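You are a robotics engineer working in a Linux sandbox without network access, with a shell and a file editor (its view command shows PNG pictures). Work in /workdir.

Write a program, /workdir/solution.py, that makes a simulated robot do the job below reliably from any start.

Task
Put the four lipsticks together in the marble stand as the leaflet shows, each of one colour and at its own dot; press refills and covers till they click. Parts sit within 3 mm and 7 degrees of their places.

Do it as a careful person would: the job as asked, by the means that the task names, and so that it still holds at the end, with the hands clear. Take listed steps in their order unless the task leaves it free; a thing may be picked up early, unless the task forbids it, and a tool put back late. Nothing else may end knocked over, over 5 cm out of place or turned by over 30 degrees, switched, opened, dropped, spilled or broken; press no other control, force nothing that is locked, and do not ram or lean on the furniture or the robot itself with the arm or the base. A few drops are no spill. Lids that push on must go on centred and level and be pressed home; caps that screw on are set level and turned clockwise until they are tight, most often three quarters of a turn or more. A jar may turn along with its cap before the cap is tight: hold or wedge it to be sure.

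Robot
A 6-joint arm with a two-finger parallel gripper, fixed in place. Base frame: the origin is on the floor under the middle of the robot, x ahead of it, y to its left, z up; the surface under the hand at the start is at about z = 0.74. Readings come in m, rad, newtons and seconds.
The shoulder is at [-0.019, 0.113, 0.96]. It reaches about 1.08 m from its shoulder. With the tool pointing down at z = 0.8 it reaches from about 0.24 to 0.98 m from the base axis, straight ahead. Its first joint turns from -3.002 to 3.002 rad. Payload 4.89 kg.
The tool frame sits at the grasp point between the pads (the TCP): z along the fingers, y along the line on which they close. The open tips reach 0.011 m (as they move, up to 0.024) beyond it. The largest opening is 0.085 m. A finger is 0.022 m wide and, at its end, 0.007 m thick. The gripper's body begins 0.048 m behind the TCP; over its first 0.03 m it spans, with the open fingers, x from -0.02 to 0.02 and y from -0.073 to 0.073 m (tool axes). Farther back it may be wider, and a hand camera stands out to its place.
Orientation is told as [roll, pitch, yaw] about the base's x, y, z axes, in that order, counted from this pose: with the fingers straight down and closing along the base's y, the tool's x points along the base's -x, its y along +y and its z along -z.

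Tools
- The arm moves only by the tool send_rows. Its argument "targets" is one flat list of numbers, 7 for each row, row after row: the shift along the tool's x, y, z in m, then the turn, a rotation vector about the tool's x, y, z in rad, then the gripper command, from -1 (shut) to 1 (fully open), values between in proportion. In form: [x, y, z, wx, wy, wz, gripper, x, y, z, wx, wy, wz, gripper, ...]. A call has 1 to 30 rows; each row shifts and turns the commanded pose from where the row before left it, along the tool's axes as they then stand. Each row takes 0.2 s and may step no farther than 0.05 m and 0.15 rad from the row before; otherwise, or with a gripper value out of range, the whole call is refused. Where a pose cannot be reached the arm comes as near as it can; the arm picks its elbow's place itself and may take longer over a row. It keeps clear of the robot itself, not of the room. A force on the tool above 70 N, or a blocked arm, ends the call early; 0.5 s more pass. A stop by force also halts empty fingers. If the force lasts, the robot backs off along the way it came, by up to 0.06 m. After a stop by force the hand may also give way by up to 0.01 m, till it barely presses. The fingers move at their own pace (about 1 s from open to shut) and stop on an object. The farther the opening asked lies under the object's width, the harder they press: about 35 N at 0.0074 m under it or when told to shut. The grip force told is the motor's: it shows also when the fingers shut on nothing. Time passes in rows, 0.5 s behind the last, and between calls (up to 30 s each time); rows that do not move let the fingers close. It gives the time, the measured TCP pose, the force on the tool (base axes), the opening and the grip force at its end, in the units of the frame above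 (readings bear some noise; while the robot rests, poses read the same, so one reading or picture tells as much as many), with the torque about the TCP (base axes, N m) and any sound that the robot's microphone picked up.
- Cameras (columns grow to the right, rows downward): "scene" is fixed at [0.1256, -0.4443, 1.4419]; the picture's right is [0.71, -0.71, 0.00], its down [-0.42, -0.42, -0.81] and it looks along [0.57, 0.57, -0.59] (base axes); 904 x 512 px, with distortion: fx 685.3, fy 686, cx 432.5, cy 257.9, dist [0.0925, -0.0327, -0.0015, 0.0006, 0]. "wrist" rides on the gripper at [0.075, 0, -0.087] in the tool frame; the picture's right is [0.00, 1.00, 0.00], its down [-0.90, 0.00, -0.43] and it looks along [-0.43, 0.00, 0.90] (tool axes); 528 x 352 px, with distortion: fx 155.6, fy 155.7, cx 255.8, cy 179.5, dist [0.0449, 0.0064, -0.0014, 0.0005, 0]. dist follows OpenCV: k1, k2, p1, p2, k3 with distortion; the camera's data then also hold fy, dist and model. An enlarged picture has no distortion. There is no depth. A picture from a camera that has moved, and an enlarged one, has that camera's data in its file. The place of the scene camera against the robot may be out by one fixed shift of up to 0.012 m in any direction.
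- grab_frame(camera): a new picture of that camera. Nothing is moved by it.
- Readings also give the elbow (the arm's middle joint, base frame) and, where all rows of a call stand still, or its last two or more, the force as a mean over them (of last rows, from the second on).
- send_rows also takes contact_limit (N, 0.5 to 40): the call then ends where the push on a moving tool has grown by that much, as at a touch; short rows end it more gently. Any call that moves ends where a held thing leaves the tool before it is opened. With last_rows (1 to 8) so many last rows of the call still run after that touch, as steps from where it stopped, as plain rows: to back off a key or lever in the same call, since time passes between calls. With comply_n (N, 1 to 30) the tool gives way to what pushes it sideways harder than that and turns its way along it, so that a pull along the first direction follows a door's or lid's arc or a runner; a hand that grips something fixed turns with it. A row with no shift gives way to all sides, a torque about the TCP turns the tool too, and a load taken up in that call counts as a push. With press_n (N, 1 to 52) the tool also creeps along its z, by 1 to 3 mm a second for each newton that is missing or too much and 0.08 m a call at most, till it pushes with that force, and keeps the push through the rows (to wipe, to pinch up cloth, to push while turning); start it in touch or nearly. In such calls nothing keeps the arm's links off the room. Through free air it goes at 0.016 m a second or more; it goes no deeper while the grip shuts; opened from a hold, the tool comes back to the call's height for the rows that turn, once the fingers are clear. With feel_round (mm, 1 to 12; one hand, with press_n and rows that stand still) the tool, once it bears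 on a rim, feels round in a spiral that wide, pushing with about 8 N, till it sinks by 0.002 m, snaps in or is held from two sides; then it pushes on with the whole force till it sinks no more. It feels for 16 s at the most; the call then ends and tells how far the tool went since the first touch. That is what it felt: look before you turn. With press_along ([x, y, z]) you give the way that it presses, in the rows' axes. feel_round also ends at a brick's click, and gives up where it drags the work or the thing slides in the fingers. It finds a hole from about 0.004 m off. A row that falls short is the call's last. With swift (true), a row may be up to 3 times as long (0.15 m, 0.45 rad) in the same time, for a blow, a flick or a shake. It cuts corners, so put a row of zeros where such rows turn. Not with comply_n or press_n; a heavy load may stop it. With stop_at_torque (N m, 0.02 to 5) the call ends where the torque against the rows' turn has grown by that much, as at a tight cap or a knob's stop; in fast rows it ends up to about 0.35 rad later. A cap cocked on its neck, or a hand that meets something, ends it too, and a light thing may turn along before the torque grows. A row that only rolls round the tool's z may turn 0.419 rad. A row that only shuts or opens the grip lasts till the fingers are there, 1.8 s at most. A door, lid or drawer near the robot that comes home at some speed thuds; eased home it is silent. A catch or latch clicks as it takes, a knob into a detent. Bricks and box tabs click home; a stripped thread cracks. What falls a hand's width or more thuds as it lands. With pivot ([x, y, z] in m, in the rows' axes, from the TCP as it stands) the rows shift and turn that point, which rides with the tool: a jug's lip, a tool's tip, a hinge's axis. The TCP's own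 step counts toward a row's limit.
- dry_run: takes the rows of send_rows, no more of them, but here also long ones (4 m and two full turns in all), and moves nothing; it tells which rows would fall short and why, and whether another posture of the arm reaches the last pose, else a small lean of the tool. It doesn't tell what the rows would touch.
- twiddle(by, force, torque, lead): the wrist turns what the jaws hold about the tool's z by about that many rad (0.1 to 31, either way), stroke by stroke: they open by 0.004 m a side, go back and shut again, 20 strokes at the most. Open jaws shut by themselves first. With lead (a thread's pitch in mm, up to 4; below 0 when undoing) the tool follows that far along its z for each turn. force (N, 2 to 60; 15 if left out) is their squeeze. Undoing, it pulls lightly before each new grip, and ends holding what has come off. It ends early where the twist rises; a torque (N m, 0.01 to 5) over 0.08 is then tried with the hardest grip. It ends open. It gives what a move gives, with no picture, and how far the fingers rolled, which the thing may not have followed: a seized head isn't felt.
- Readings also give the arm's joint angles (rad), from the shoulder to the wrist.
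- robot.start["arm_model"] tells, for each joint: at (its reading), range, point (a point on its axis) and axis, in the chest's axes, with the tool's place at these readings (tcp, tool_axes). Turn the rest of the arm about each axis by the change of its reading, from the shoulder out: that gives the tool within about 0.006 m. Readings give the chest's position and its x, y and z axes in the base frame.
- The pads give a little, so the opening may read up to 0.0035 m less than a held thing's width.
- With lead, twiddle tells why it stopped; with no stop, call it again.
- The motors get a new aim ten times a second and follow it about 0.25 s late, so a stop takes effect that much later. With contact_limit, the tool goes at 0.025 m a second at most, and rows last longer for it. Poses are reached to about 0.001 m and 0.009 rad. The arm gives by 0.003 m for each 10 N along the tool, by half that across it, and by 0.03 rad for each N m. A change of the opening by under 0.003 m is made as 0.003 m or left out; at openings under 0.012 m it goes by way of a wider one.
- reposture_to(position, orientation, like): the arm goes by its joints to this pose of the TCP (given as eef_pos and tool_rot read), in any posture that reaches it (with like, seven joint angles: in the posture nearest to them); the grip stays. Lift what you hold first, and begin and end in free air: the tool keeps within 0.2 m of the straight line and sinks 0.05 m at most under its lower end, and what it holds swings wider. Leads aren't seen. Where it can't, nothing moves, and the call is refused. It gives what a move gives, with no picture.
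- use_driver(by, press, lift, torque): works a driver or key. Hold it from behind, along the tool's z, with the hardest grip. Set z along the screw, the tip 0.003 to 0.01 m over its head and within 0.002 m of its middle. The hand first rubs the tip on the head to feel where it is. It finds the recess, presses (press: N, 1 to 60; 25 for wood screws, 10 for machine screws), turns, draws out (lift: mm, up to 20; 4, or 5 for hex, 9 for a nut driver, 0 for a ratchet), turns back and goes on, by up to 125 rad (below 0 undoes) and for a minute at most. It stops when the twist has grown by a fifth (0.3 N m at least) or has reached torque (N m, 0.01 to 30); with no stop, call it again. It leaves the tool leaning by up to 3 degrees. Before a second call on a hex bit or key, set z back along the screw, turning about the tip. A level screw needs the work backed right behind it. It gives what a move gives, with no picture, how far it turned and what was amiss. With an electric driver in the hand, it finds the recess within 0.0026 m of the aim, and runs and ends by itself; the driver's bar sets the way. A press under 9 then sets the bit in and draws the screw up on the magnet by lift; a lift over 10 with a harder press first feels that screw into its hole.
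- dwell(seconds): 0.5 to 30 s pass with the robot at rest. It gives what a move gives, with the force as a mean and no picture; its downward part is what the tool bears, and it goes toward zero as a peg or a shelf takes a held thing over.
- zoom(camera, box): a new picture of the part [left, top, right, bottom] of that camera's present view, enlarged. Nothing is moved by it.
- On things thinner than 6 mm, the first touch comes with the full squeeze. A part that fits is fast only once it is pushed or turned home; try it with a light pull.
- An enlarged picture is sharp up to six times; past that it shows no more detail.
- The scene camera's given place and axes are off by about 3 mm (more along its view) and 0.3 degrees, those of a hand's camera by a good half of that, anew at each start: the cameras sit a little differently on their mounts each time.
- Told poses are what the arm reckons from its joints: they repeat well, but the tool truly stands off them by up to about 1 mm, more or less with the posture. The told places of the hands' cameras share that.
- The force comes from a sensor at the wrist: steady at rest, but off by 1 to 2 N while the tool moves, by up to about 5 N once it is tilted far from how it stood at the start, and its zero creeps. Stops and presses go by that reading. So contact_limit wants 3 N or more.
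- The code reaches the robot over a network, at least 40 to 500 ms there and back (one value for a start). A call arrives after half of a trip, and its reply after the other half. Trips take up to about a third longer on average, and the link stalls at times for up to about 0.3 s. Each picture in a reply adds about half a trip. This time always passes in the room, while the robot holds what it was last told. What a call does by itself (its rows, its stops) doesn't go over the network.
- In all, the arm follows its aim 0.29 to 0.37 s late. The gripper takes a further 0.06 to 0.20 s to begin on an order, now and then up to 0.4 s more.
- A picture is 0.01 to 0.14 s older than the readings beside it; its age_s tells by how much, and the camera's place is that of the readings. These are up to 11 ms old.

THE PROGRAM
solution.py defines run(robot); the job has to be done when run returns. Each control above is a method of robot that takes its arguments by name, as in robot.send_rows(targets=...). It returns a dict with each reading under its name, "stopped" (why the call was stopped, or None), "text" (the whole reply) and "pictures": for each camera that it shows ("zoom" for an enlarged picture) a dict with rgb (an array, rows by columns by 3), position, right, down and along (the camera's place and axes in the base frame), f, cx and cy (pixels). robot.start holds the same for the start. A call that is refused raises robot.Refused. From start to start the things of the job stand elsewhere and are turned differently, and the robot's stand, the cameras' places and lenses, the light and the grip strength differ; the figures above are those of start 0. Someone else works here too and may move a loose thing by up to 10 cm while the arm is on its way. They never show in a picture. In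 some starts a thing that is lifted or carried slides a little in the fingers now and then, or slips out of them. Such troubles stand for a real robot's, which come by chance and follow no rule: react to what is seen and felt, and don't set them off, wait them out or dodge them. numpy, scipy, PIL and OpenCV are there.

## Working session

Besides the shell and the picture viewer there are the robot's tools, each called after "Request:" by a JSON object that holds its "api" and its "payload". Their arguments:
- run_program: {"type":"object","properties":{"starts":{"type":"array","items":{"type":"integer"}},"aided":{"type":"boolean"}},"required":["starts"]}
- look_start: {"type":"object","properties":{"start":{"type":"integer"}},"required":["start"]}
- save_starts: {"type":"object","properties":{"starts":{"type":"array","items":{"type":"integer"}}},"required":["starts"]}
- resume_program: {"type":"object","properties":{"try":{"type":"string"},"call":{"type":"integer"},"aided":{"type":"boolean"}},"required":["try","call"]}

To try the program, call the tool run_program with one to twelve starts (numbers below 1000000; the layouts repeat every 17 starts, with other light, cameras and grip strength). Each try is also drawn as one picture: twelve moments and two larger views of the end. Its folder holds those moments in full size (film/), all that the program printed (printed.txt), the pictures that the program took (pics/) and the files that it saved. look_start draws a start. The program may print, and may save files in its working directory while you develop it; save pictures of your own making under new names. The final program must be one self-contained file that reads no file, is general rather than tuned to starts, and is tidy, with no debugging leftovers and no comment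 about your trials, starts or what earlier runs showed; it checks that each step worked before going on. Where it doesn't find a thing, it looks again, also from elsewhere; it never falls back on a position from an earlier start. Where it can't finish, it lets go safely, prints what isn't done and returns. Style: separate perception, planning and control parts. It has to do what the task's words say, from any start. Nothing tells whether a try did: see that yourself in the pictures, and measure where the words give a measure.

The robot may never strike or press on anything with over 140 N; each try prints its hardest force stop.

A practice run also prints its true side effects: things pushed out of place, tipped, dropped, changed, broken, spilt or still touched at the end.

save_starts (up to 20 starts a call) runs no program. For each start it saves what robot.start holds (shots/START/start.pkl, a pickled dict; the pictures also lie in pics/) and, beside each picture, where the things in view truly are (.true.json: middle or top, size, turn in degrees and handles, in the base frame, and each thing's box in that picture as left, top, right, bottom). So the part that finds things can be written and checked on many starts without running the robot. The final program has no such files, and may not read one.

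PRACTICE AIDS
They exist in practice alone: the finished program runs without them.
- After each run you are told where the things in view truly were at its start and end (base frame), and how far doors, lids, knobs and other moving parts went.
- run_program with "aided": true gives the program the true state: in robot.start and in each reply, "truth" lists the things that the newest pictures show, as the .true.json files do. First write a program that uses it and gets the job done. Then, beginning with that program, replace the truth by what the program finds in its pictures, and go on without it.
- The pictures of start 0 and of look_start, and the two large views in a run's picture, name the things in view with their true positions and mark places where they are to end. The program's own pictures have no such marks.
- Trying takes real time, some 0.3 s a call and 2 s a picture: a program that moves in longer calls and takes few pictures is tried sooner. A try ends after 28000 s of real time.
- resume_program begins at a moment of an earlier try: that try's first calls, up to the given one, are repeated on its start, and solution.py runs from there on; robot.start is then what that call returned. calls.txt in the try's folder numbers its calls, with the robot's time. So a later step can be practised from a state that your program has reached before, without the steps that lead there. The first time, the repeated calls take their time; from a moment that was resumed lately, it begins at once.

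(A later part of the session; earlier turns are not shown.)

```bash
cd /workdir && cat src/30_parts.py src/40_arm.py
```

```text
# How materials look once white is white: mean and covariance of log(R/G), log(B/G) and log(brightness).
LOOKS = np.array([
#LOOKS
    (0.79, 0.11, -0.63, 0.0480, 0.0083, 0.0465, 0.0084, -0.0022, 0.0936),  # red
    (0.44, 0.15, -0.32, 0.0028, 0.0018, 0.0038, 0.0057, 0.0046, 0.0774),  # pink
    (0.54, -0.35, -0.30, 0.0045, -0.0047, 0.0077, 0.0122, -0.0260, 0.0857),  # orange
    (0.30, 0.36, -0.91, 0.0092, 0.0104, 0.0142, 0.0206, 0.0133, 0.0640),  # purple
    (0.19, -0.40, -0.51, 0.0031, -0.0034, -0.0018, 0.0106, -0.0056, 0.0547),  # gold
    (0.02, 0.04, -1.25, 0.0025, -0.0037, 0.0030, 0.0074, -0.0097, 0.0610),  # black
    (0.11, -0.17, -0.27, 0.0007, -0.0004, -0.0012, 0.0011, -0.0017, 0.0395),  # wood
    (-0.05, 0.09, -0.89, 0.0008, -0.0007, 0.0011, 0.0013, -0.0029, 0.0335),  # slate
    (0.01, -0.00, -0.15, 0.0003, -0.0001, -0.0011, 0.0004, 0.0005, 0.0445),  # white
#END
])


def measure_white(views, board):
    """The colour of the wide tray's top, which is white."""
    points = apply(board, grid(np.linspace(-0.025, 0.025, 8), np.linspace(0.13, 0.33, 20), [WIDE_TRAY[1, 2]]))
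    samples = [view.sample(view.rgb, view.project(points)[None])[0, view.sees(points)] for view in views]
    white = np.median(np.vstack(samples), axis=0)
    return white / white.mean()


def colour_features(rgb, white):
    logs = np.log(rgb / np.float32(white) + 8)
    return np.stack([logs[..., 0] - logs[..., 1], logs[..., 2] - logs[..., 1], logs.max(axis=-1) - 5.4], axis=-1)


def material_votes(rgb, white):
    """For the four paints, gold and black: from 1 where a pixel is of it to -1 where it is not."""
    features, likelihoods = colour_features(rgb, white), []
    for look in LOOKS:
        root = np.linalg.cholesky(np.linalg.inv(look[[[3, 4, 5], [4, 6, 7], [5, 7, 8]]]))
        off = (features - np.float32(look[:3])) @ np.float32(root)
        likelihoods.append(np.float32(np.prod(np.diag(root))) * (1 + np.einsum("...k,...k", off, off) / 8) ** -5.5)
    total = sum(likelihoods)
    return np.stack([(2 * likelihood - total) / (total + 0.05) for likelihood in likelihoods[:6]], axis=-1)


class Clues:
    """What each pixel of a view says about the materials, and how far the furniture is there."""

    def __init__(self, view, white, furniture, shrink=1):
        self.view, self.shrink = view, shrink
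        size = tuple(int(n) for n in view.size // shrink)
        rgb, free = (cv2.resize(image[:size[1] * shrink, :size[0] * shrink], size, interpolation=cv2.INTER_AREA)
                     for image in (view.rgb, view.free))
        self.votes = np.pad(material_votes(rgb, white), ((1, 1), (1, 1), (0, 0)))
        coarse = np.subtract(size, 1) // 2 + 1
        pixels = (np.dstack(np.meshgrid(*map(np.arange, coarse))) * 2 + 1) * shrink - 0.5
        rays = np.float32(unit(np.dstack([(pixels - view.centre) / view.focal, np.ones(coarse[::-1])])) @ view.pose[:3, :3].T)
        depth = np.full(rays.shape[:2], 9.0)
        for box in furniture:
            depth = np.minimum(depth, box.entry(view.pose[:3, 3], rays))
        depth = depth.repeat(2, axis=0).repeat(2, axis=1)[:size[1], :size[0]]
        self.depth = np.pad(np.float32(depth + 3 * MM) * (free > 0.99), 1)

    def at(self, points, channels):
        """The votes at the points, and which of the points are in sight."""
        pixels = ((self.view.project(points) + 0.5) / self.shrink + 1).astype(int)
        rows, columns = np.clip(pixels[..., 1], 0, len(self.depth) - 1), np.clip(pixels[..., 0], 0, len(self.depth.T) - 1)
        return self.votes[rows, columns, channels], norm(points - self.view.pose[:3, 3]) < self.depth[rows, columns]


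def support_for(clues, kind, colour, middles, axes):
    """How well the pictures bear out a part at each pose: net supporting area, and area in sight."""
    shape = SHAPES[kind]
    points, normals, materials = shape.skin
    channels = np.array([COLOURS.index(colour), 4, 5])[materials]
    support, area = np.zeros((2, len(middles)))
    for clue in clues:
        sight = unit(clue.view.pose[:3, 3] - middles)
        poses = axis_frame(axes, middles, sight)
        votes, seen = clue.at(apply_each(poses, points - UP * shape.length / 2), channels)
        weights = np.maximum(np.einsum("nj,njk->nk", sight, poses[:, :3, :3]) @ normals.T, 0) * seen
        support, area = support + dot(weights, votes), area + weights.sum(axis=1)
    return support, area


def improve_pose(clues, kind, colour, middle, axis, spread, random):
    """Random search round a pose; `spread` is for shifts across, shifts upward and turns."""
    for scale in (1, 0.8, 0.6, 0.45, 0.3, 0.2):
        noise = random.normal(size=(2, 120, 3)) * scale
        middles = middle + noise[0] * (spread[0], spread[0], spread[1])
        axes = unit(axis + noise[1] * spread[2])
        best = np.argsort(support_for(clues, kind, colour, middles, axes)[0])[-10:]
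        middle, axis = middles[best].mean(axis=0), unit(axes[best].mean(axis=0))
    return middle, axis


@dataclass
class Sighting:
    part: Part
    support: float
    share: float


def sighting(clues, kind, colour, middle, axis):
    (support,), (area,) = support_for(clues, kind, colour, middle[None], axis[None])
    pose = axis_frame(axis, middle - axis * SHAPES[kind].length / 2)
    return Sighting(Part(kind, colour, pose), support, support / max(area, 2e-4))


def resting_poses(room, kind, seed):
    """Middles and axes of ways in which a part could lie or stand with its paint at the seed."""
    shape = SHAPES[kind]
    painted = (14, 20, 26) if kind == "refill" else (-10, 0, 10)
    bearing, along, across = grid(np.arange(0, 360, 15) * DEG, np.array(painted) * MM, (-4 * MM, 0, 4 * MM)).T
    axes = heading(bearing)
    middles = seed - axes * along[:, None] + np.cross(UP, axes) * across[:, None]
    ends = [room.floor(middles + side * 0.3 * shape.length * axes) for side in (-1, 1)]
    middles[:, 2] = (ends[0] + ends[1]) / 2 + shape.radius
    axes[:, 2] = np.clip((ends[1] - ends[0]) / (0.7 * shape.length), -0.5, 0.5)
    feet = seed + grid(*[np.linspace(-9 * MM, 9 * MM, 5)] * 2, [0])
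    feet[:, 2] = room.floor(feet)
    holes = room.holes()
    feet = np.vstack([feet, holes[norm((holes - seed)[:, :2]) < 25 * MM]]) + UP * shape.length / 2
    upright = np.tile(UP, (len(feet), 1))
    return np.vstack([middles, feet, feet]), np.vstack([unit(axes), upright, -upright])


def paint_seeds(clues, room, colour, middle, half, count):
    """Places in a stretch of the desk where the pictures agree on a paint."""
    xs, ys = (np.arange(-h, h, 4 * MM) for h in half)
    points = middle * (1, 1, 0) + grid(xs, ys, [0]) @ room.board[:3, :3].T
    points = (points + UP * room.floor(points)[:, None])[:, None] + UP * np.array([[8], [16], [26], [38]]) * MM
    total, views = np.zeros((2,) + points.shape[:2])
    for clue in clues:
        votes, seen = clue.at(points, COLOURS.index(colour))
        total, views = total + (votes + 0.5) * seen, views + seen
    agreement = cv2.GaussianBlur((total / (views + 0.7)).reshape(len(xs), len(ys), -1), (0, 0), 0.7).reshape(total.shape)
    points, agreement = points[np.arange(len(points)), agreement.argmax(axis=1)], agreement.max(axis=1)
    points, agreement = points[agreement > 0], agreement[agreement > 0]
    agreement[distance_to(room.bystanders(), points) < 0] = 0
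    seeds = []
    while len(seeds) < count and agreement.any():
        seeds.append(points[agreement.argmax()])
        agreement[norm((points - seeds[-1])[:, :2]) < 24 * MM] = 0
    return seeds


def sightings_at(clues, room, kind, colour, seed, random):
    """The best pose of a part at a seed, and the same turned end for end."""
    clues = [clue for clue in clues if clue.at(seed + UP * 10 * MM, 0)[1]]
    middles, axes = resting_poses(room, kind, seed)
    support, area = support_for(clues, kind, colour, middles, axes)
    best = support.argmax()
    if support[best] <= -0.1 * area[best]:
        return []
    spread = (3 * MM, 1.5 * MM if len(clues) > 1 else 0.3 * MM, 0.12)
    middle, axis = improve_pose(clues, kind, colour, middles[best], axes[best], spread, random)
    poses = [(middle, axis)]
    if kind != "refill":
        poses.append(improve_pose(clues, kind, colour, middle, -axis, np.multiply(spread, 0.6), random))
    return [sighting(clues, kind, colour, *pose) for pose in poses]


def overlapping(first, second):
    return distance_to(first.solids(), second.spine()).min() < 2 * MM


def find_parts(clues, room, colour, kinds, middle, half):
    """The most likely poses of the parts of one colour; a kind that does not show is left out."""
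    random = np.random.default_rng(0)
    seeds = paint_seeds(clues, room, colour, middle, half, 3 * len(kinds) + 1)
    choices = [[found for seed in seeds for found in sightings_at(clues, room, kind, colour, seed, random)
                if found.share > 0.15] + [None] for kind in kinds]
    best, best_support = [], 0
    for choice in itertools.product(*choices):
        choice = [found for found in choice if found]
        support = sum(found.support + 1e-4 for found in choice)
        if support > best_support and not any(overlapping(a.part, b.part) for a, b in itertools.combinations(choice, 2)):
            best, best_support = choice, support
    return best


def read_dots(views, stand, white):
    """The hole in the stand for each colour, from the dots beside the holes."""
    patch = grid(*[np.linspace(-3 * MM, 3 * MM, 4)] * 2, [0])
    misfit = np.zeros((len(STAND_DOTS), len(COLOURS)))
    for index, centre in enumerate(STAND_DOTS):
        points = apply(stand, centre + patch)
        samples = [view.sample(view.rgb, view.project(points)[None])[0, view.sees(points)] for view in views]
        chroma = colour_features(np.median(np.vstack(samples), axis=0), white)[:2]
        misfit[index] = norm(LOOKS[:len(COLOURS), :2] - chroma) ** 2
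    order = min(itertools.permutations(range(len(COLOURS))), key=lambda order: misfit[order, range(len(order))].sum())
    return dict(zip(COLOURS, order))


def trace_part(views, part, blockers, reaches=(2, 1.2, 0.8, 0.6), spread=(2 * MM, 2 * MM, 2 * MM, 0.08, 0.08, 1e-5)):
    """Sharpen a part's pose on its edges; returns the part and the share of its outline that was found."""
    pose, share = fit_outline(views, part.pose, part.shape.outline, reaches, np.array(spread),
                              solids_near(blockers, part.middle, 0.09))
    return part.at(pose), share


def settled(room, part):
    """The part put exactly upright or level on the top that it rests on, if it nearly is."""
    shape, middle = part.shape, part.middle
    if abs(part.axis[2]) > np.cos(10 * DEG):
        holes = room.holes()
        hole = holes[norm((holes - middle)[:, :2]).argmin()]
        floor = hole[2] if norm((hole - middle)[:2]) < 3 * MM else room.floor(middle[None])[0]
        axis, height = UP * np.sign(part.axis[2]), floor + shape.length / 2
    else:
        axis, height = unit(part.axis * (1, 1, 0)), room.floor(middle[None])[0] + shape.radius
    if angle_between(axis, part.axis) > 5 * DEG or abs(height - middle[2]) > 2 * MM:
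        return part
    return part.at(axis_frame(axis, (*middle[:2], height) - axis * shape.length / 2))


def recognise(views, clues, room, part, rivals):
    """The part's exact pose near where it was last seen, or None.  `rivals` are kinds it could be mistaken for."""
    blockers = room.solids(without=part)

    def checked(guess, least_share):
        found, share = trace_part(views, guess, blockers)
        seen, turned = (sighting(clues, *part.key, found.middle, sign * found.axis) for sign in (1, -1))
        if turned.support > seen.support:
            seen, (found, share) = turned, trace_part(views, turned.part, blockers)
        _, latest = trace_part(views[-1:], found, blockers, (0.8,), [0.4 * MM] * 3 + [1e-3] * 3)
        LOG('checked', part.key, share, seen.share, latest)
        return settled(room, found) if share > least_share and seen.share > 0.2 and latest > 0.45 else None

    found = checked(part, 0.8)
    if found is None:
        for seen in find_parts(clues, room, part.colour, rivals, part.middle, (0.045, 0.045)):
            if seen.part.key == part.key:
                found = checked(seen.part, 0.55)
    return found


def height_over_home(clues, part):
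    """How far a part stands above its place in the stand; infinite if it does not show there."""
    rises = np.arange(0, CLEAR[part.kind] + 3 * MM, MM)
    support, area = support_for(clues, *part.key, part.middle + rises[:, None] * UP, np.tile(UP, (len(rises), 1)))
    best = np.argmax(support - 0.1 * area)
    LOG('height', part.key, rises[best], support[best] / max(area[best], 1e-4))
    return rises[best] if support[best] > 0.15 * max(area[best], 1e-4) else np.inf


def between_pads(part, tool):
    """The part squared up between the pads; held by its side, its y is the line on which they close."""
    across = tool[:3, 1]
    middle = part.middle - across * dot(part.middle - tool[:3, 3], across)
    if abs(dot(part.axis, across)) > 0.5:
        axis, towards = across * np.sign(dot(part.axis, across)), tool[:3, 0]
    else:
        axis = unit(part.axis - across * dot(part.axis, across))
        towards = np.cross(across, axis)
    return part.at(axis_frame(axis, middle - axis * part.shape.length / 2, towards))


def edge_field(view):
    """How much of an edge runs through each pixel, by direction: the terms xx, xy and yy."""
    smooth = cv2.GaussianBlur(view.rgb, (0, 0), 1.5)
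    across, down = (cv2.Sobel(smooth, -1, *order, scale=1 / 8) for order in ((1, 0), (0, 1)))
    terms = np.dstack([dot(across, across), dot(across, down), dot(down, down)])
    terms /= (terms[..., 0] + terms[..., 2] + 9)[..., None]
    return cv2.GaussianBlur(terms, (0, 0), 1.2) * view.free[..., None]


def edge_scores(view, edges, part, shifts, blockers):
    """How well a part's outline lies on edges after each of the shifts."""
    outline = part.shape.outline(apply(invert(part.pose), view.pose[:3, 3]))
    points, tangents = outline_in_sight(view, part.pose, outline, blockers)
    if not len(points):
        return np.zeros(len(shifts))
    x, y = unit(view.project(points + 0.1 * MM * tangents) - view.project(points)).T
    pixels = view.project(points + shifts[:, None])
    strength = dot(view.sample(edges, pixels), np.column_stack([y * y, -2 * x * y, x * x]))
    return (strength - 0.3 * view.sample(view.free, pixels)).sum(axis=1)


def trace_held(view, expected, tool, opening):
    """The pose of a part that may have slid or swung between the pads, and the share of its outline found."""
    expected, edges, fingers = between_pads(expected, tool), edge_field(view), hand_boxes(tool, opening)[:-1]
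    hinge, sight = tool[:3, 1], unit(expected.middle - view.pose[:3, 3])
    shifts = grid(np.arange(-12, 12.1, 1.2), np.arange(-14, 14.1, 0.5)) * MM @ np.array([sight, np.cross(hinge, sight)])

    def oddness(shift, swing):
        return 2 * np.log1p((norm(shift) / (2 * MM)) ** 2 + (swing / (3 * DEG)) ** 2)

    def merit(fit):
        return (edge_scores(view, edges, fit[0], np.zeros((1, 3)), fingers)[0] + 30 * fit[1]
                - oddness(fit[0].middle - expected.middle, angle_between(fit[0].axis, expected.axis)))

    guesses = []
    for swing in np.arange(-39, 40, 1.5) * DEG:
        rotation = turn(hinge * swing)
        part = expected.at(frame(rotation, expected.middle - rotation @ expected.middle) @ expected.pose)
        scores = edge_scores(view, edges, part, shifts, fingers) - oddness(shifts, swing)
        guesses.append((scores.max(), part.at(shifted(part.pose, shifts[scores.argmax()]))))
    spread = np.array([0.5 * MM, 0.3 * MM, 0.5 * MM, 0.01, 0.02, 1e-5])
    fits = [trace_part([view], expected, fingers, (1, 0.7, 0.5, 0.4), spread)]
    fits += [trace_part([view], part, fingers, (0.7, 0.5, 0.4, 0.4), spread * (4, 1, 4, 1, 3, 1))
             for _, part in sorted(guesses, key=lambda guess: -guess[0])[:6]]
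    return max(fits, key=merit)


# ======================================================================== planning

class Kinematics:
    """Forward and inverse kinematics, for many poses at once."""

    def __init__(self, shoulder):
        self.shoulder = np.asarray(shoulder, float)

    def links(self, joints):
        """Elbow, first and second wrist points, and the tool's pose."""
        pan, lift, elbow, pitch, swing, spin = (q[..., None] for q in np.moveaxis(joints, -1, 0))
        out, side = heading(pan[..., 0]), heading(pan[..., 0] + np.pi / 2)
        knee = self.shoulder + UPPER_ARM * (np.sin(lift) * out + np.cos(lift) * UP)
        first = knee + FOREARM * (np.sin(lift + elbow) * out + np.cos(lift + elbow) * UP)
        link = np.cos(pitch - lift - elbow) * out + np.sin(pitch - lift - elbow) * UP
        z = np.cos(swing) * side + np.sin(swing) * np.cross(side, link)
        x = -np.cos(spin) * link - np.sin(spin) * np.cross(z, link)
        second = first + WRIST_OFFSET * side
        tool = frame(np.stack([x, np.cross(z, x), z], axis=-1), second + WRIST_LINK * link + HAND_LENGTH * z)
        return knee, first, second, tool

    def forward(self, joints):
        return self.links(joints)[3]

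    def inverse(self, poses):
        """Joint angles, and whether they reach the pose within their ranges."""
        x, z = poses[..., :3, 0], poses[..., :3, 2]
        wrist = poses[..., :3, 3] - HAND_LENGTH * z - self.shoulder
        radius = np.maximum(norm(wrist[..., :2]), WRIST_OFFSET)
        pan = np.arctan2(wrist[..., 1], wrist[..., 0]) - np.arcsin(WRIST_OFFSET / radius)
        out, side = heading(pan), heading(pan + np.pi / 2)
        link = unit(np.cross(z, side))
        far, high = dot(wrist - WRIST_LINK * link, out), (wrist - WRIST_LINK * link)[..., 2]
        bend = (far ** 2 + high ** 2 - UPPER_ARM ** 2 - FOREARM ** 2) / (2 * UPPER_ARM * FOREARM)
        elbow = np.arccos(np.clip(bend, -1, 1))
        lift = np.arctan2(far, high) - np.arctan2(FOREARM * np.sin(elbow), UPPER_ARM + FOREARM * np.cos(elbow))
        joints = np.stack([pan, lift, elbow, np.arctan2(link[..., 2], dot(link, out)) + lift + elbow,
                           np.arccos(np.clip(dot(z, side), -1, 1)),
                           np.arctan2(-dot(x, np.cross(z, link)), -dot(x, link))], axis=-1)
        return joints, np.all((joints > JOINT_LOW) & (joints < JOINT_HIGH), axis=-1) & (radius > 0.25)

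    def clearance(self, poses, opening, solids):
        """Room round the arm and the hand behind its fingers, at each pose; negative where out of reach."""
        joints, reached = self.inverse(poses)
        knee, first, second, _ = self.links(joints)
        centres, radii = hand_balls(opening)
        hand = apply_each(poses, centres)
        link = unit(poses[:, :3, 3] - HAND_LENGTH * poses[:, :3, 2] - second)
        forearm = np.stack([knee + (first - knee) * k for k in np.linspace(0, 1.02, 9)], axis=1)
        wrist = np.stack([first + (second - first) * k for k in (-0.2, 0.5, 1)]
                         + [second + link * k for k in (-0.03, 0.05)], axis=1)
        room = np.minimum((distance_to(solids, hand) - radii).min(axis=1),
                          distance_to(solids, np.hstack([forearm, wrist])).min(axis=1) - 0.065)
        own = (norm(hand[:, :, None] - forearm[:, None]).min(axis=2) - radii - 0.055).min(axis=1)
        return np.where(reached, np.minimum(room, own), -1.0)


def finger_points(opening, step=5 * MM):
    return np.vstack([surface_points(low, high, step) for low, high in finger_blocks(opening)])


def stepped(curve, stride=0.045):
    """Poses along curve(0..1), close enough together to be rows."""
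    count = 1
    while True:
        poses = curve(np.linspace(0, 1, count + 1))
        steps = invert(poses[:-1]) @ poses[1:]
        excess = max(norm(steps[:, :3, 3]).max() / stride, norm(turn_vector(steps[:, :3, :3])).max() / 0.14)
        if excess <= 1 or count > 300:
            return poses[1:]
        count = max(count + 1, int(count * excess))


def straight(start, goal, stride=0.045):
    spin, shift = turn_vector(start[:3, :3].T @ goal[:3, :3]), goal[:3, 3] - start[:3, 3]
    return stepped(lambda t: frame(start[:3, :3] @ turn(t[:, None] * spin), start[:3, 3] + t[:, None] * shift), stride)


def plan_route(arm, start, goal, opening, solids, load=np.zeros((0, 3))):
    """A clear path between two poses in free air, or None.  `load` are points of a held part."""
    points = np.vstack([finger_points(opening, 12 * MM), load])

    def room_along(path):
        return np.minimum(arm.clearance(path, opening, solids), distance_to(solids, apply_each(path, points)).min(axis=1))

    def swing(a, b, stride):
        first, last = arm.inverse(a)[0], arm.inverse(b)[0]
        return stepped(lambda t: arm.forward(first + t[:, None] * (last - first)), stride)

    def raised(pose, rise, draw):
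        inward = unit((arm.shoulder - pose[:3, 3]) * (1, 1, 0))
        return shifted(pose, UP * rise + inward * draw)

    ends = room_along(np.array([start, goal]))
    detours = [(0, 0), (0.03, 0), (0.03, 0.04), (0.07, 0.02), (0.06, 0.10), (0.13, 0.05), (0.12, 0.18), (0.22, 0.15)]
    for margin in (20 * MM, 8 * MM):
        for leave, arrive in sorted(itertools.product(detours, detours), key=np.sum):
            stops = [start, raised(start, *leave), raised(goal, *arrive), goal]
            if not arm.inverse(np.array(stops[1:]))[1].all():
                continue
            fine = np.vstack([swing(a, b, 0.02) for a, b in zip(stops, stops[1:])])
            needed = np.minimum(margin, np.minimum(ends[0] - MM + 0.2 * norm(fine[:, :3, 3] - start[:3, 3]),
                                                   ends[1] - MM + 0.2 * norm(fine[:, :3, 3] - goal[:3, 3])))
            if np.all(room_along(fine) >= needed):
                return np.vstack([swing(a, b, 0.045) for a, b in zip(stops, stops[1:]) if a is not b])
    return None


def tool_axes(yaw, pitch=0.0, roll=0.0):
    """Fingers down, the camera behind them; a positive pitch swings the fingers forward."""
    yaw, pitch, roll = np.broadcast_arrays(yaw, pitch, roll)
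    angles = np.stack([yaw, -pitch, roll], axis=-1)
    return Rotation.from_euler("ZYX", angles).as_matrix() @ TOOL_DOWN


def plan_viewpoint(arm, camera, start, target, direction, distance, solids, axes=None):
    """A tool pose from which the hand camera sees `target` from about `direction`, past the fingers."""
    bearing = np.arctan2(*(target - arm.shoulder)[1::-1])
    yaw, pitch, roll = grid(np.arange(-90, 91, 15), np.arange(-20, 51, 10), (-20, 0, 20)).T * DEG
    rotations = tool_axes(bearing + yaw, pitch, roll)
    sights = unit(unit(direction) + grid(*[np.linspace(-0.9, 0.9, 13)] * 2, [0]))
    local = np.einsum("sj,rjk->rsk", sights, rotations @ camera[:3, :3])
    above, aside = np.arctan2(-local[..., 1], local[..., 2]), np.arctan2(local[..., 0], local[..., 2])
    rotation, sight = np.nonzero((above > 8 * DEG) & (above < 30 * DEG) & (np.abs(aside) < 22 * DEG))
    poses = frame(rotations[rotation], target - distance * sights[sight] - rotations[rotation] @ camera[:3, 3])
    joints, reached = arm.inverse(poses)
    cost = (4 * angle_between(sights[sight], direction) + np.abs(above[rotation, sight] - 20 * DEG)
            + 0.5 * np.abs(aside[rotation, sight]) + 0.5 * np.abs(roll[rotation]))
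    if axes is None:
        cost += 0.3 * np.abs(yaw[rotation]) + 0.1 * norm(joints - arm.inverse(start)[0])
    else:
        cost += 2 * norm(turn_vector(axes.T @ rotations))[rotation]
    order = [k for k in np.argsort(cost) if reached[k] and joints[k, 2] > 0.4]
    tips = finger_points(FULL_OPENING, 20 * MM)
    for first in range(0, len(order), 100):
        batch = poses[order[first:first + 100]]
        room = np.minimum(arm.clearance(batch, FULL_OPENING, solids), distance_to(solids, apply_each(batch, tips)).min(axis=1))
        if (room > 25 * MM).any():
            return batch[np.argmax(room > 25 * MM)]
    return None


def viewing_directions(room, part):
    """Two directions, well apart and in the board's frame, in which little stands between a camera and the part."""
    directions = unit(grid((0.1, 0.35, 0.6), (-0.6, -0.3, 0, 0.3, 0.6), [-1]))
    sights = (directions @ room.board[:3, :3].T)[:, None] * np.arange(10, 200, 8)[:, None] * MM
    blocked = distance_to(room.solids(without=part), part.spine()[:, None, None] - sights).min(axis=2) < 5 * MM
    hidden = blocked.mean(axis=0)
    apart = angle_between(directions[:, None], directions)
    costs = 3 * (hidden[:, None] + hidden) + np.abs(apart - 45 * DEG) + directions[:, None, 2] + directions[:, 2]
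    return directions[list(np.unravel_index(costs.argmin(), costs.shape))]
```

```bash
cd /workdir && cat src/50_grasp.py src/60_hand.py
```

```text
@dataclass
class Grips:
    """Tool poses in a part's frame, how poor a hold each is, and the width between the pads."""
    poses: np.ndarray
    costs: np.ndarray
    width: float


@dataclass
class Grasp:
    """A place for the tool, and the opening with which the fingers come or go there."""
    pose: np.ndarray
    width: float
    opening: float
    cost: float

    def raised(self, rise):
        return shifted(self.pose, way_in(self.pose) * rise)


@dataclass
class Fineness:
    """How closely a search for grasps goes to the limits."""
    spin: float
    gaps: tuple
    room: float


ROOMY = Fineness(10 * DEG, (5 * MM, 2.2 * MM), 0.9 * MM)
TIGHT = Fineness(4 * DEG, (3 * MM, 1.3 * MM), 0.2 * MM)
LETTING_GO = Fineness(15 * DEG, (3 * MM,), 0.3 * MM)
RISE = 45 * MM


def side_grips(kind, depths, leans, lowest=-np.inf, band=None, least_contact=7 * MM):
    """Grips across a part's axis.

    The finger tips reach `depths` past the axis and stay above the height `lowest`;
    with a lean of zero the fingers point down the axis.
    """
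    shape = SHAPES[kind]
    low, high, radius = (*shape.grip, shape.radius) if band is None else band
    lean, flip, depth, height = grid(np.array(leans) * DEG, (1, -1), np.array(depths) * MM, np.arange(-4, 50, 3) * MM).T
    along = np.column_stack([np.sin(lean), 0 * lean, -np.cos(lean)])
    across = np.column_stack([np.cos(lean), 0 * lean, np.sin(lean)])
    tip = np.column_stack([depth - PAD_HALF_WIDTH * np.abs(np.cos(lean)), 0 * lean, height])
    stations = np.arange(0, shape.length, 0.5 * MM)
    offsets = stations[:, None] * UP - tip[:, None]
    behind = -dot(offsets, along[:, None]) + np.maximum(2 * MM - depth, 0)[:, None]
    covered = (np.abs(dot(offsets, across[:, None])) < PAD_HALF_WIDTH) & (behind > 0) & (behind < PAD_LENGTH)
    touching = covered & (stations >= low) & (stations <= high)
    contact = touching.sum(axis=1) * 0.5 * MM
    off_middle = np.abs(touching @ stations / np.maximum(touching.sum(axis=1), 1) - shape.length / 2)
    costs = 3 * np.maximum(1 - contact / (17 * MM), 0) + 3 * np.maximum(1 - depth / (8 * MM), 0) + off_middle / (40 * MM)
    usable = (contact > least_contact) & (height - PAD_HALF_WIDTH * np.sin(lean) > lowest)
    poses = axis_frame(along, tip - along * tip_reach(2 * radius), -flip[:, None] * across)
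    wider = [Cylinder(np.eye(4), *body) for body in shape.bodies if body[2] > radius]
    usable &= distance_to(wider, apply_each(poses, finger_points(2 * radius))).min(axis=1) > MM
    return Grips(poses[usable], costs[usable], 2 * radius)


def end_grips(kind):
    """Grips on a part's two ends."""
    shape = SHAPES[kind]
    flip, depth = grid((1, -1), (2 * MM, 6 * MM)).T
    middle = UP * shape.length / 2 + X_AXIS * (depth - tip_reach(shape.length))[:, None]
    poses = axis_frame(np.tile(X_AXIS, (len(flip), 1)), middle, flip[:, None] * Y_AXIS)
    return Grips(poses, 2.5 - depth / (6 * MM), shape.length)


def spun(pose, grips, step):
    """Every grip at every turn round the part's axis: (grips, turns, 4, 4)."""
    return pose @ frame(turn(UP * np.arange(0, 2 * np.pi - 1e-6, step)[:, None])) @ grips[:, None]


def posture_costs(arm, poses):
    """Cheap costs of tool poses; infinite where the arm cannot take them."""
    costs = np.full(poses.shape[:-2], np.inf)
    downward = poses[..., 2, 2] < -0.22
    joints, reached = arm.inverse(poses[downward])
    costs[downward] = np.where(reached, np.maximum(0.6 - joints[:, 2], 0) * 2 + np.maximum(np.abs(joints[:, 5]) - 2.5, 0)
                               + np.maximum(np.abs(joints[:, 4] - np.pi / 2) - 0.7, 0)
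                               + 2 * np.abs(poses[downward][:, 2, 1]), np.inf)
    return costs


def way_in(poses):
    """The direction, as near to straight up as the fingers' plane allows, from which the hand comes."""
    return unit(UP - poses[..., :3, 1] * poses[..., 2:3, 1])


def crowding(arm, poses, width, gap, solids, least_room):
    """Costs of the lack of room round each pose and the way in to it; infinite where something is hit."""
    opening, way = width + 2 * gap, way_in(poses)
    nearby = solids_near(solids, poses[0, :3, 3], 0.16)
    points = np.vstack([finger_points(opening), finger_points(width, 12 * MM)])
    costs = np.full(len(poses), np.inf)
    fingers = distance_to(nearby, apply_each(poses, points)).min(axis=1)
    clear = fingers > least_room
    if clear.any():
        poses, way = poses[clear], way[clear]
        fingers = np.min([fingers[clear] + 1.5 * MM]
                         + [distance_to(nearby, apply_each(shifted(poses, way * back), points)).min(axis=1)
                            for back in np.array([4, 12, 24, 40]) * MM], axis=0)
        body = np.min([arm.clearance(shifted(poses, way * back), opening, solids) for back in (0, RISE)], axis=0)
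        penalty = 2.5 * np.maximum(1 - fingers / (4.5 * MM), 0) + 2 * np.maximum(1 - body / (14 * MM), 0)
        costs[clear] = np.where((fingers > least_room) & (body > 2 * MM), penalty, np.inf)
    return costs


def cheapest_grasps(arm, poses, costs, width, solids, fineness):
    """Yields (index, Grasp) for the poses that have room, cheapest first."""
    order = np.argsort(costs)[:np.isfinite(costs).sum()]
    gaps, waiting = fineness.gaps, []
    if len(order):
        corners = apply_each(poses[order], finger_points(width + 2 * gaps[-1], 1))
        order = order[distance_to(solids_near(solids, corners[0, 0], 0.16), corners).min(axis=1) > fineness.room]
    for first in range(0, len(order), 60):
        batch = order[first:first + 60]
        totals = costs[batch] + [crowding(arm, poses[batch], width, gap, solids, fineness.room) + (gaps[0] - gap) / (5 * MM)
                                 for gap in gaps]
        waiting += [(total, index, gaps[k]) for total, index, k in zip(totals.min(axis=0), batch, totals.argmin(axis=0))
                    if np.isfinite(total)]
        waiting.sort(reverse=True)
        while waiting and (first + 60 >= len(order) or waiting[-1][0] <= costs[order[first + 60]]):
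            total, index, gap = waiting.pop()
            yield index, Grasp(poses[index], width, width + 2 * gap, total)


def plan_release(arm, targets, grip, width, solids, near=None):
    """The best way to hold a part at one of the target poses with a given grip, or None."""
    best = None
    for target in targets:
        poses = spun(target, grip[None], LETTING_GO.spin)[0]
        costs = posture_costs(arm, poses)
        if near is not None:
            poses = np.vstack([poses, [axis_frame(target[:3, 2], target[:3, 3], (near @ invert(grip))[:3, 0]) @ grip]])
            costs = posture_costs(arm, poses) + norm(turn_vector(near[:3, :3].T @ poses[:, :3, :3]))
        if best is None or costs.min() < best.cost:
            _, grasp = next(cheapest_grasps(arm, poses, costs, width, solids, LETTING_GO), (None, None))
            best = min(filter(None, (best, grasp)), key=lambda option: option.cost, default=None)
    return best


def plan_transfer(arm, part, grips, solids, targets, target_solids, fineness):
    """The cheapest grasp with which a part can be taken to one of the targets, or None."""
    poses = spun(part.pose, grips.poses, fineness.spin)
    ends = np.min([posture_costs(arm, spun(target, grips.poses, 30 * DEG)).min(axis=1) for target in targets], axis=0)
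    totals = posture_costs(arm, poses) + (grips.costs + ends)[:, None]
    best, releases = None, {}
    for index, grasp in cheapest_grasps(arm, poses.reshape(-1, 4, 4), totals.ravel(), grips.width, solids, fineness):
        if (best and grasp.cost >= best.cost) or len(releases) > 25:
            break
        grip = index // poses.shape[1]
        if grip not in releases:
            releases[grip] = plan_release(arm, targets, grips.poses[grip], grips.width, target_solids)
        if releases[grip]:
            grasp.cost += releases[grip].cost - ends[grip]
            best = min(filter(None, (best, grasp)), key=lambda option: option.cost)
    return best


def plan_fitting(arm, room, part, home):
    """A grasp that takes a part straight to its place in the stand."""
    shape = part.shape
    lowest = max(-HOME[part.kind], shape.grip[0]) + 2.5 * MM
    grips = side_grips(part.kind, (3, 5, shape.radius / MM - 1.4, 11, 16), range(0, 76, 15), lowest)
    grips.costs += np.abs(np.arccos(-grips.poses[:, 2, 2]) - 35 * DEG) + 0.5 * (grips.poses[:, 2, 0] > 0.01)
    solids = room.solids(without=part)
    return plan_transfer(arm, part, grips, solids, [home], solids, ROOMY)


def spare_places(arm, room, part):
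    """Poses on the free desk in front of the board in which a part is easy to take for fitting."""
    spots = apply(room.board, grid((-0.18, -0.22, -0.26), np.arange(-0.3, 0.31, 0.05), [part.shape.radius]))
    others = [other.middle for other in room.parts.values() if other.key != part.key]
    space = np.minimum(norm(spots[:, None] - np.reshape(others, (-1, 3))).min(axis=1, initial=1), 0.11)
    reach = norm((spots - arm.shoulder)[:, :2])
    spot = spots[np.argmin(-20 * space + 2 * np.abs(reach - 0.58) + 0.7 * norm(spots - part.middle))]
    bearing = np.arctan2(*(spot - arm.shoulder)[1::-1])
    return [axis_frame(axis, spot - axis * part.shape.length / 2)
            for axis in heading(bearing + np.array([100, -100, 135, -135]) * DEG)]


def plan_setting_aside(arm, room, part, fineness):
    """A grasp to lay a part on the free desk, from where it can be taken with a better one."""
    shape, leans = part.shape, range(0, 151, 15)
    depths = (3, 5, shape.radius / MM - 1.4, 11) if fineness is ROOMY else (-2.4, -1.2, 0, 1, 2, 3.5, 5)
    contact = 7 * MM if fineness is ROOMY else 3 * MM
    choices = [side_grips(part.kind, depths, leans, least_contact=contact),
               side_grips(part.kind, depths, leans, band=shape.bodies[0], least_contact=contact)
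               if part.kind == "refill" else end_grips(part.kind)]
    solids, places, plans = room.solids(without=part), spare_places(arm, room, part), []
    for grips in choices:
        grips.costs += 0.5 * np.abs(grips.poses[:, 2, 2])
        plans.append(plan_transfer(arm, part, grips, solids, places, solids, fineness))
    return min(filter(None, plans), key=lambda plan: plan.cost, default=None)


def carried_over(arm, room, grasp, part, seen):
    """The same grasp on a part that has been measured anew, or None if it no longer has room."""
    rotation = turn_onto(part.axis, seen.axis)
    pose = frame(rotation, seen.middle - rotation @ part.middle) @ grasp.pose
    gap = (grasp.opening - grasp.width) / 2
    cost = crowding(arm, pose[None], grasp.width, gap, room.solids(without=seen), TIGHT.room)[0]
    moved = norm(seen.middle - part.middle) + 0.05 * angle_between(part.axis, seen.axis)
    return Grasp(pose, grasp.width, grasp.opening, grasp.cost) if np.isfinite(cost) and moved < 8 * MM else None


def plain_release(tool, part, width, place):
    """Where the tool, turned as it is, sets a held part down on the desk at a place."""
    lowest = min(part.corners()[:, 2].min(), apply(tool, finger_points(width + 6 * MM))[:, 2].min())
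    shift = (*(place[:3, 3] - part.middle)[:2], place[2, 3] - part.shape.radius - lowest)
    return Grasp(shifted(tool, shift), width, width + 6 * MM, 0)


# ========================================================================= control

class Setback(Exception):
    """A step did not go as planned; the task looks again and has another go."""


class Hand:
    """Moves the tool, works the fingers and takes pictures."""

    GIVE = 0.28 * MM       # how far the arm yields to a newton

    def __init__(self, robot):
        self.robot = robot
        self.arm = Kinematics(np.add(robot.start["chest position"], robot.start["arm_model"]["point"][0]))
        self.snapped = False
        self.note(robot.start)
        self.aim = self.opening
        self.lens = View(robot.start["pictures"]["wrist"])
        self.told_camera = invert(self.pose) @ self.lens.told
        self.mount = np.eye(4)

    @property
    def camera(self):
        """The hand camera's pose in the tool frame."""
        return self.told_camera @ self.mount

    def note(self, reply):
        self.pose = frame(Rotation.from_euler("xyz", reply["tool_rot"]).as_matrix() @ TOOL_DOWN, reply["eef_pos"])
        self.opening = reply["gripper_width"]
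        self.force = np.array(reply["wrist_force"])
        self.snapped |= any(sound in str(reply.get("heard")) for sound in ("snap", "click"))
        self.reply = reply

    def follow(self, path, settle=2, **options):
        """Send the poses as rows; returns why the arm stopped early, or None."""
        poses = np.array([self.pose, *path] + [path[-1]] * settle)
        steps = invert(poses[:-1]) @ poses[1:]
        command = np.full(len(steps), np.clip(2 * self.aim / FULL_OPENING - 1, -1, 1))
        rows = np.column_stack([steps[:, :3, 3], turn_vector(steps[:, :3, :3]), command])
        for first in range(0, len(rows), 30):
            reply = self.robot.send_rows(targets=rows[first:first + 30].ravel().tolist(), **options)
            self.note(reply)
            if reply["stopped"]:
                return reply["stopped"]
        return None

    def travel(self, path):
        """Follow a path through free air, where any stop is a setback."""
        stopped = self.follow(path)
        if stopped:
            raise Setback(stopped)

    def move(self, goal, stride=0.02):
        self.travel(straight(self.pose, goal, stride))

    def feel_towards(self, goal, force=5):
        """Move slowly until the goal or a touch; returns the way that is left."""
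        self.follow(straight(self.pose, goal, 3 * MM), contact_limit=force)
        return norm((goal - self.pose)[:3, 3])

    def shift(self, by):
        self.follow(straight(self.pose, shifted(self.pose, by), 5 * MM))

    def press_down(self, force, **options):
        down = self.pose[:3, :3].T @ -UP
        self.follow([self.pose], settle=4, press_n=float(np.clip(force, 2, 30)), press_along=down.tolist(), **options)

    def ease(self, at_rest):
        """Give way until the tool hardly pushes on anything."""
        for _ in range(4):
            if norm(self.force - at_rest) > 3:
                self.shift((self.force - at_rest) * self.GIVE * (0.5, 0.5, 1))

    def set_fingers(self, opening):
        """Small changes go by way of a wider opening, as the gripper cannot make them."""
        if self.aim > 0 and 0.3 * MM < abs(opening - self.opening) < 3.3 * MM:
            self.set_fingers(max(opening, self.opening) + 4 * MM)
        self.aim = opening
        self.follow([self.pose], settle=0)

    def picture(self, points, zoom=6.0):
        """The hand camera's view of the points, pieced together from as many enlarged pictures as it takes."""
        self.lens.pose = self.pose @ self.camera
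        pixels = np.clip(self.lens.project(points), 0, self.lens.size)
        low, high = pixels.min(axis=0), pixels.max(axis=0)
        half = self.lens.size / zoom / 2
        counts = np.maximum(np.ceil((high - low - 0.2 * half) / (1.8 * half)), 1).astype(int)
        middles = (low + high) / 2 + (grid(*map(range, counts)) - (counts - 1) / 2) * 1.8 * half
        tiles = []
        for middle in np.clip(middles, half, self.lens.size - half):
            box = np.round(np.concatenate([middle - half, middle + half])).astype(int).tolist()
            tiles.append(self.robot.zoom(camera="wrist", box=box)["pictures"]["zoom"])
        self.pose = camera_pose(tiles[0]) @ invert(self.told_camera)
        return View(mosaic(tiles), self.mount)

    def look(self, points, zoom=6.0):
        """A picture in which the hand's own parts are marked as such."""
        return self.picture(points, zoom).hide(hand_boxes(self.pose, self.opening))
```

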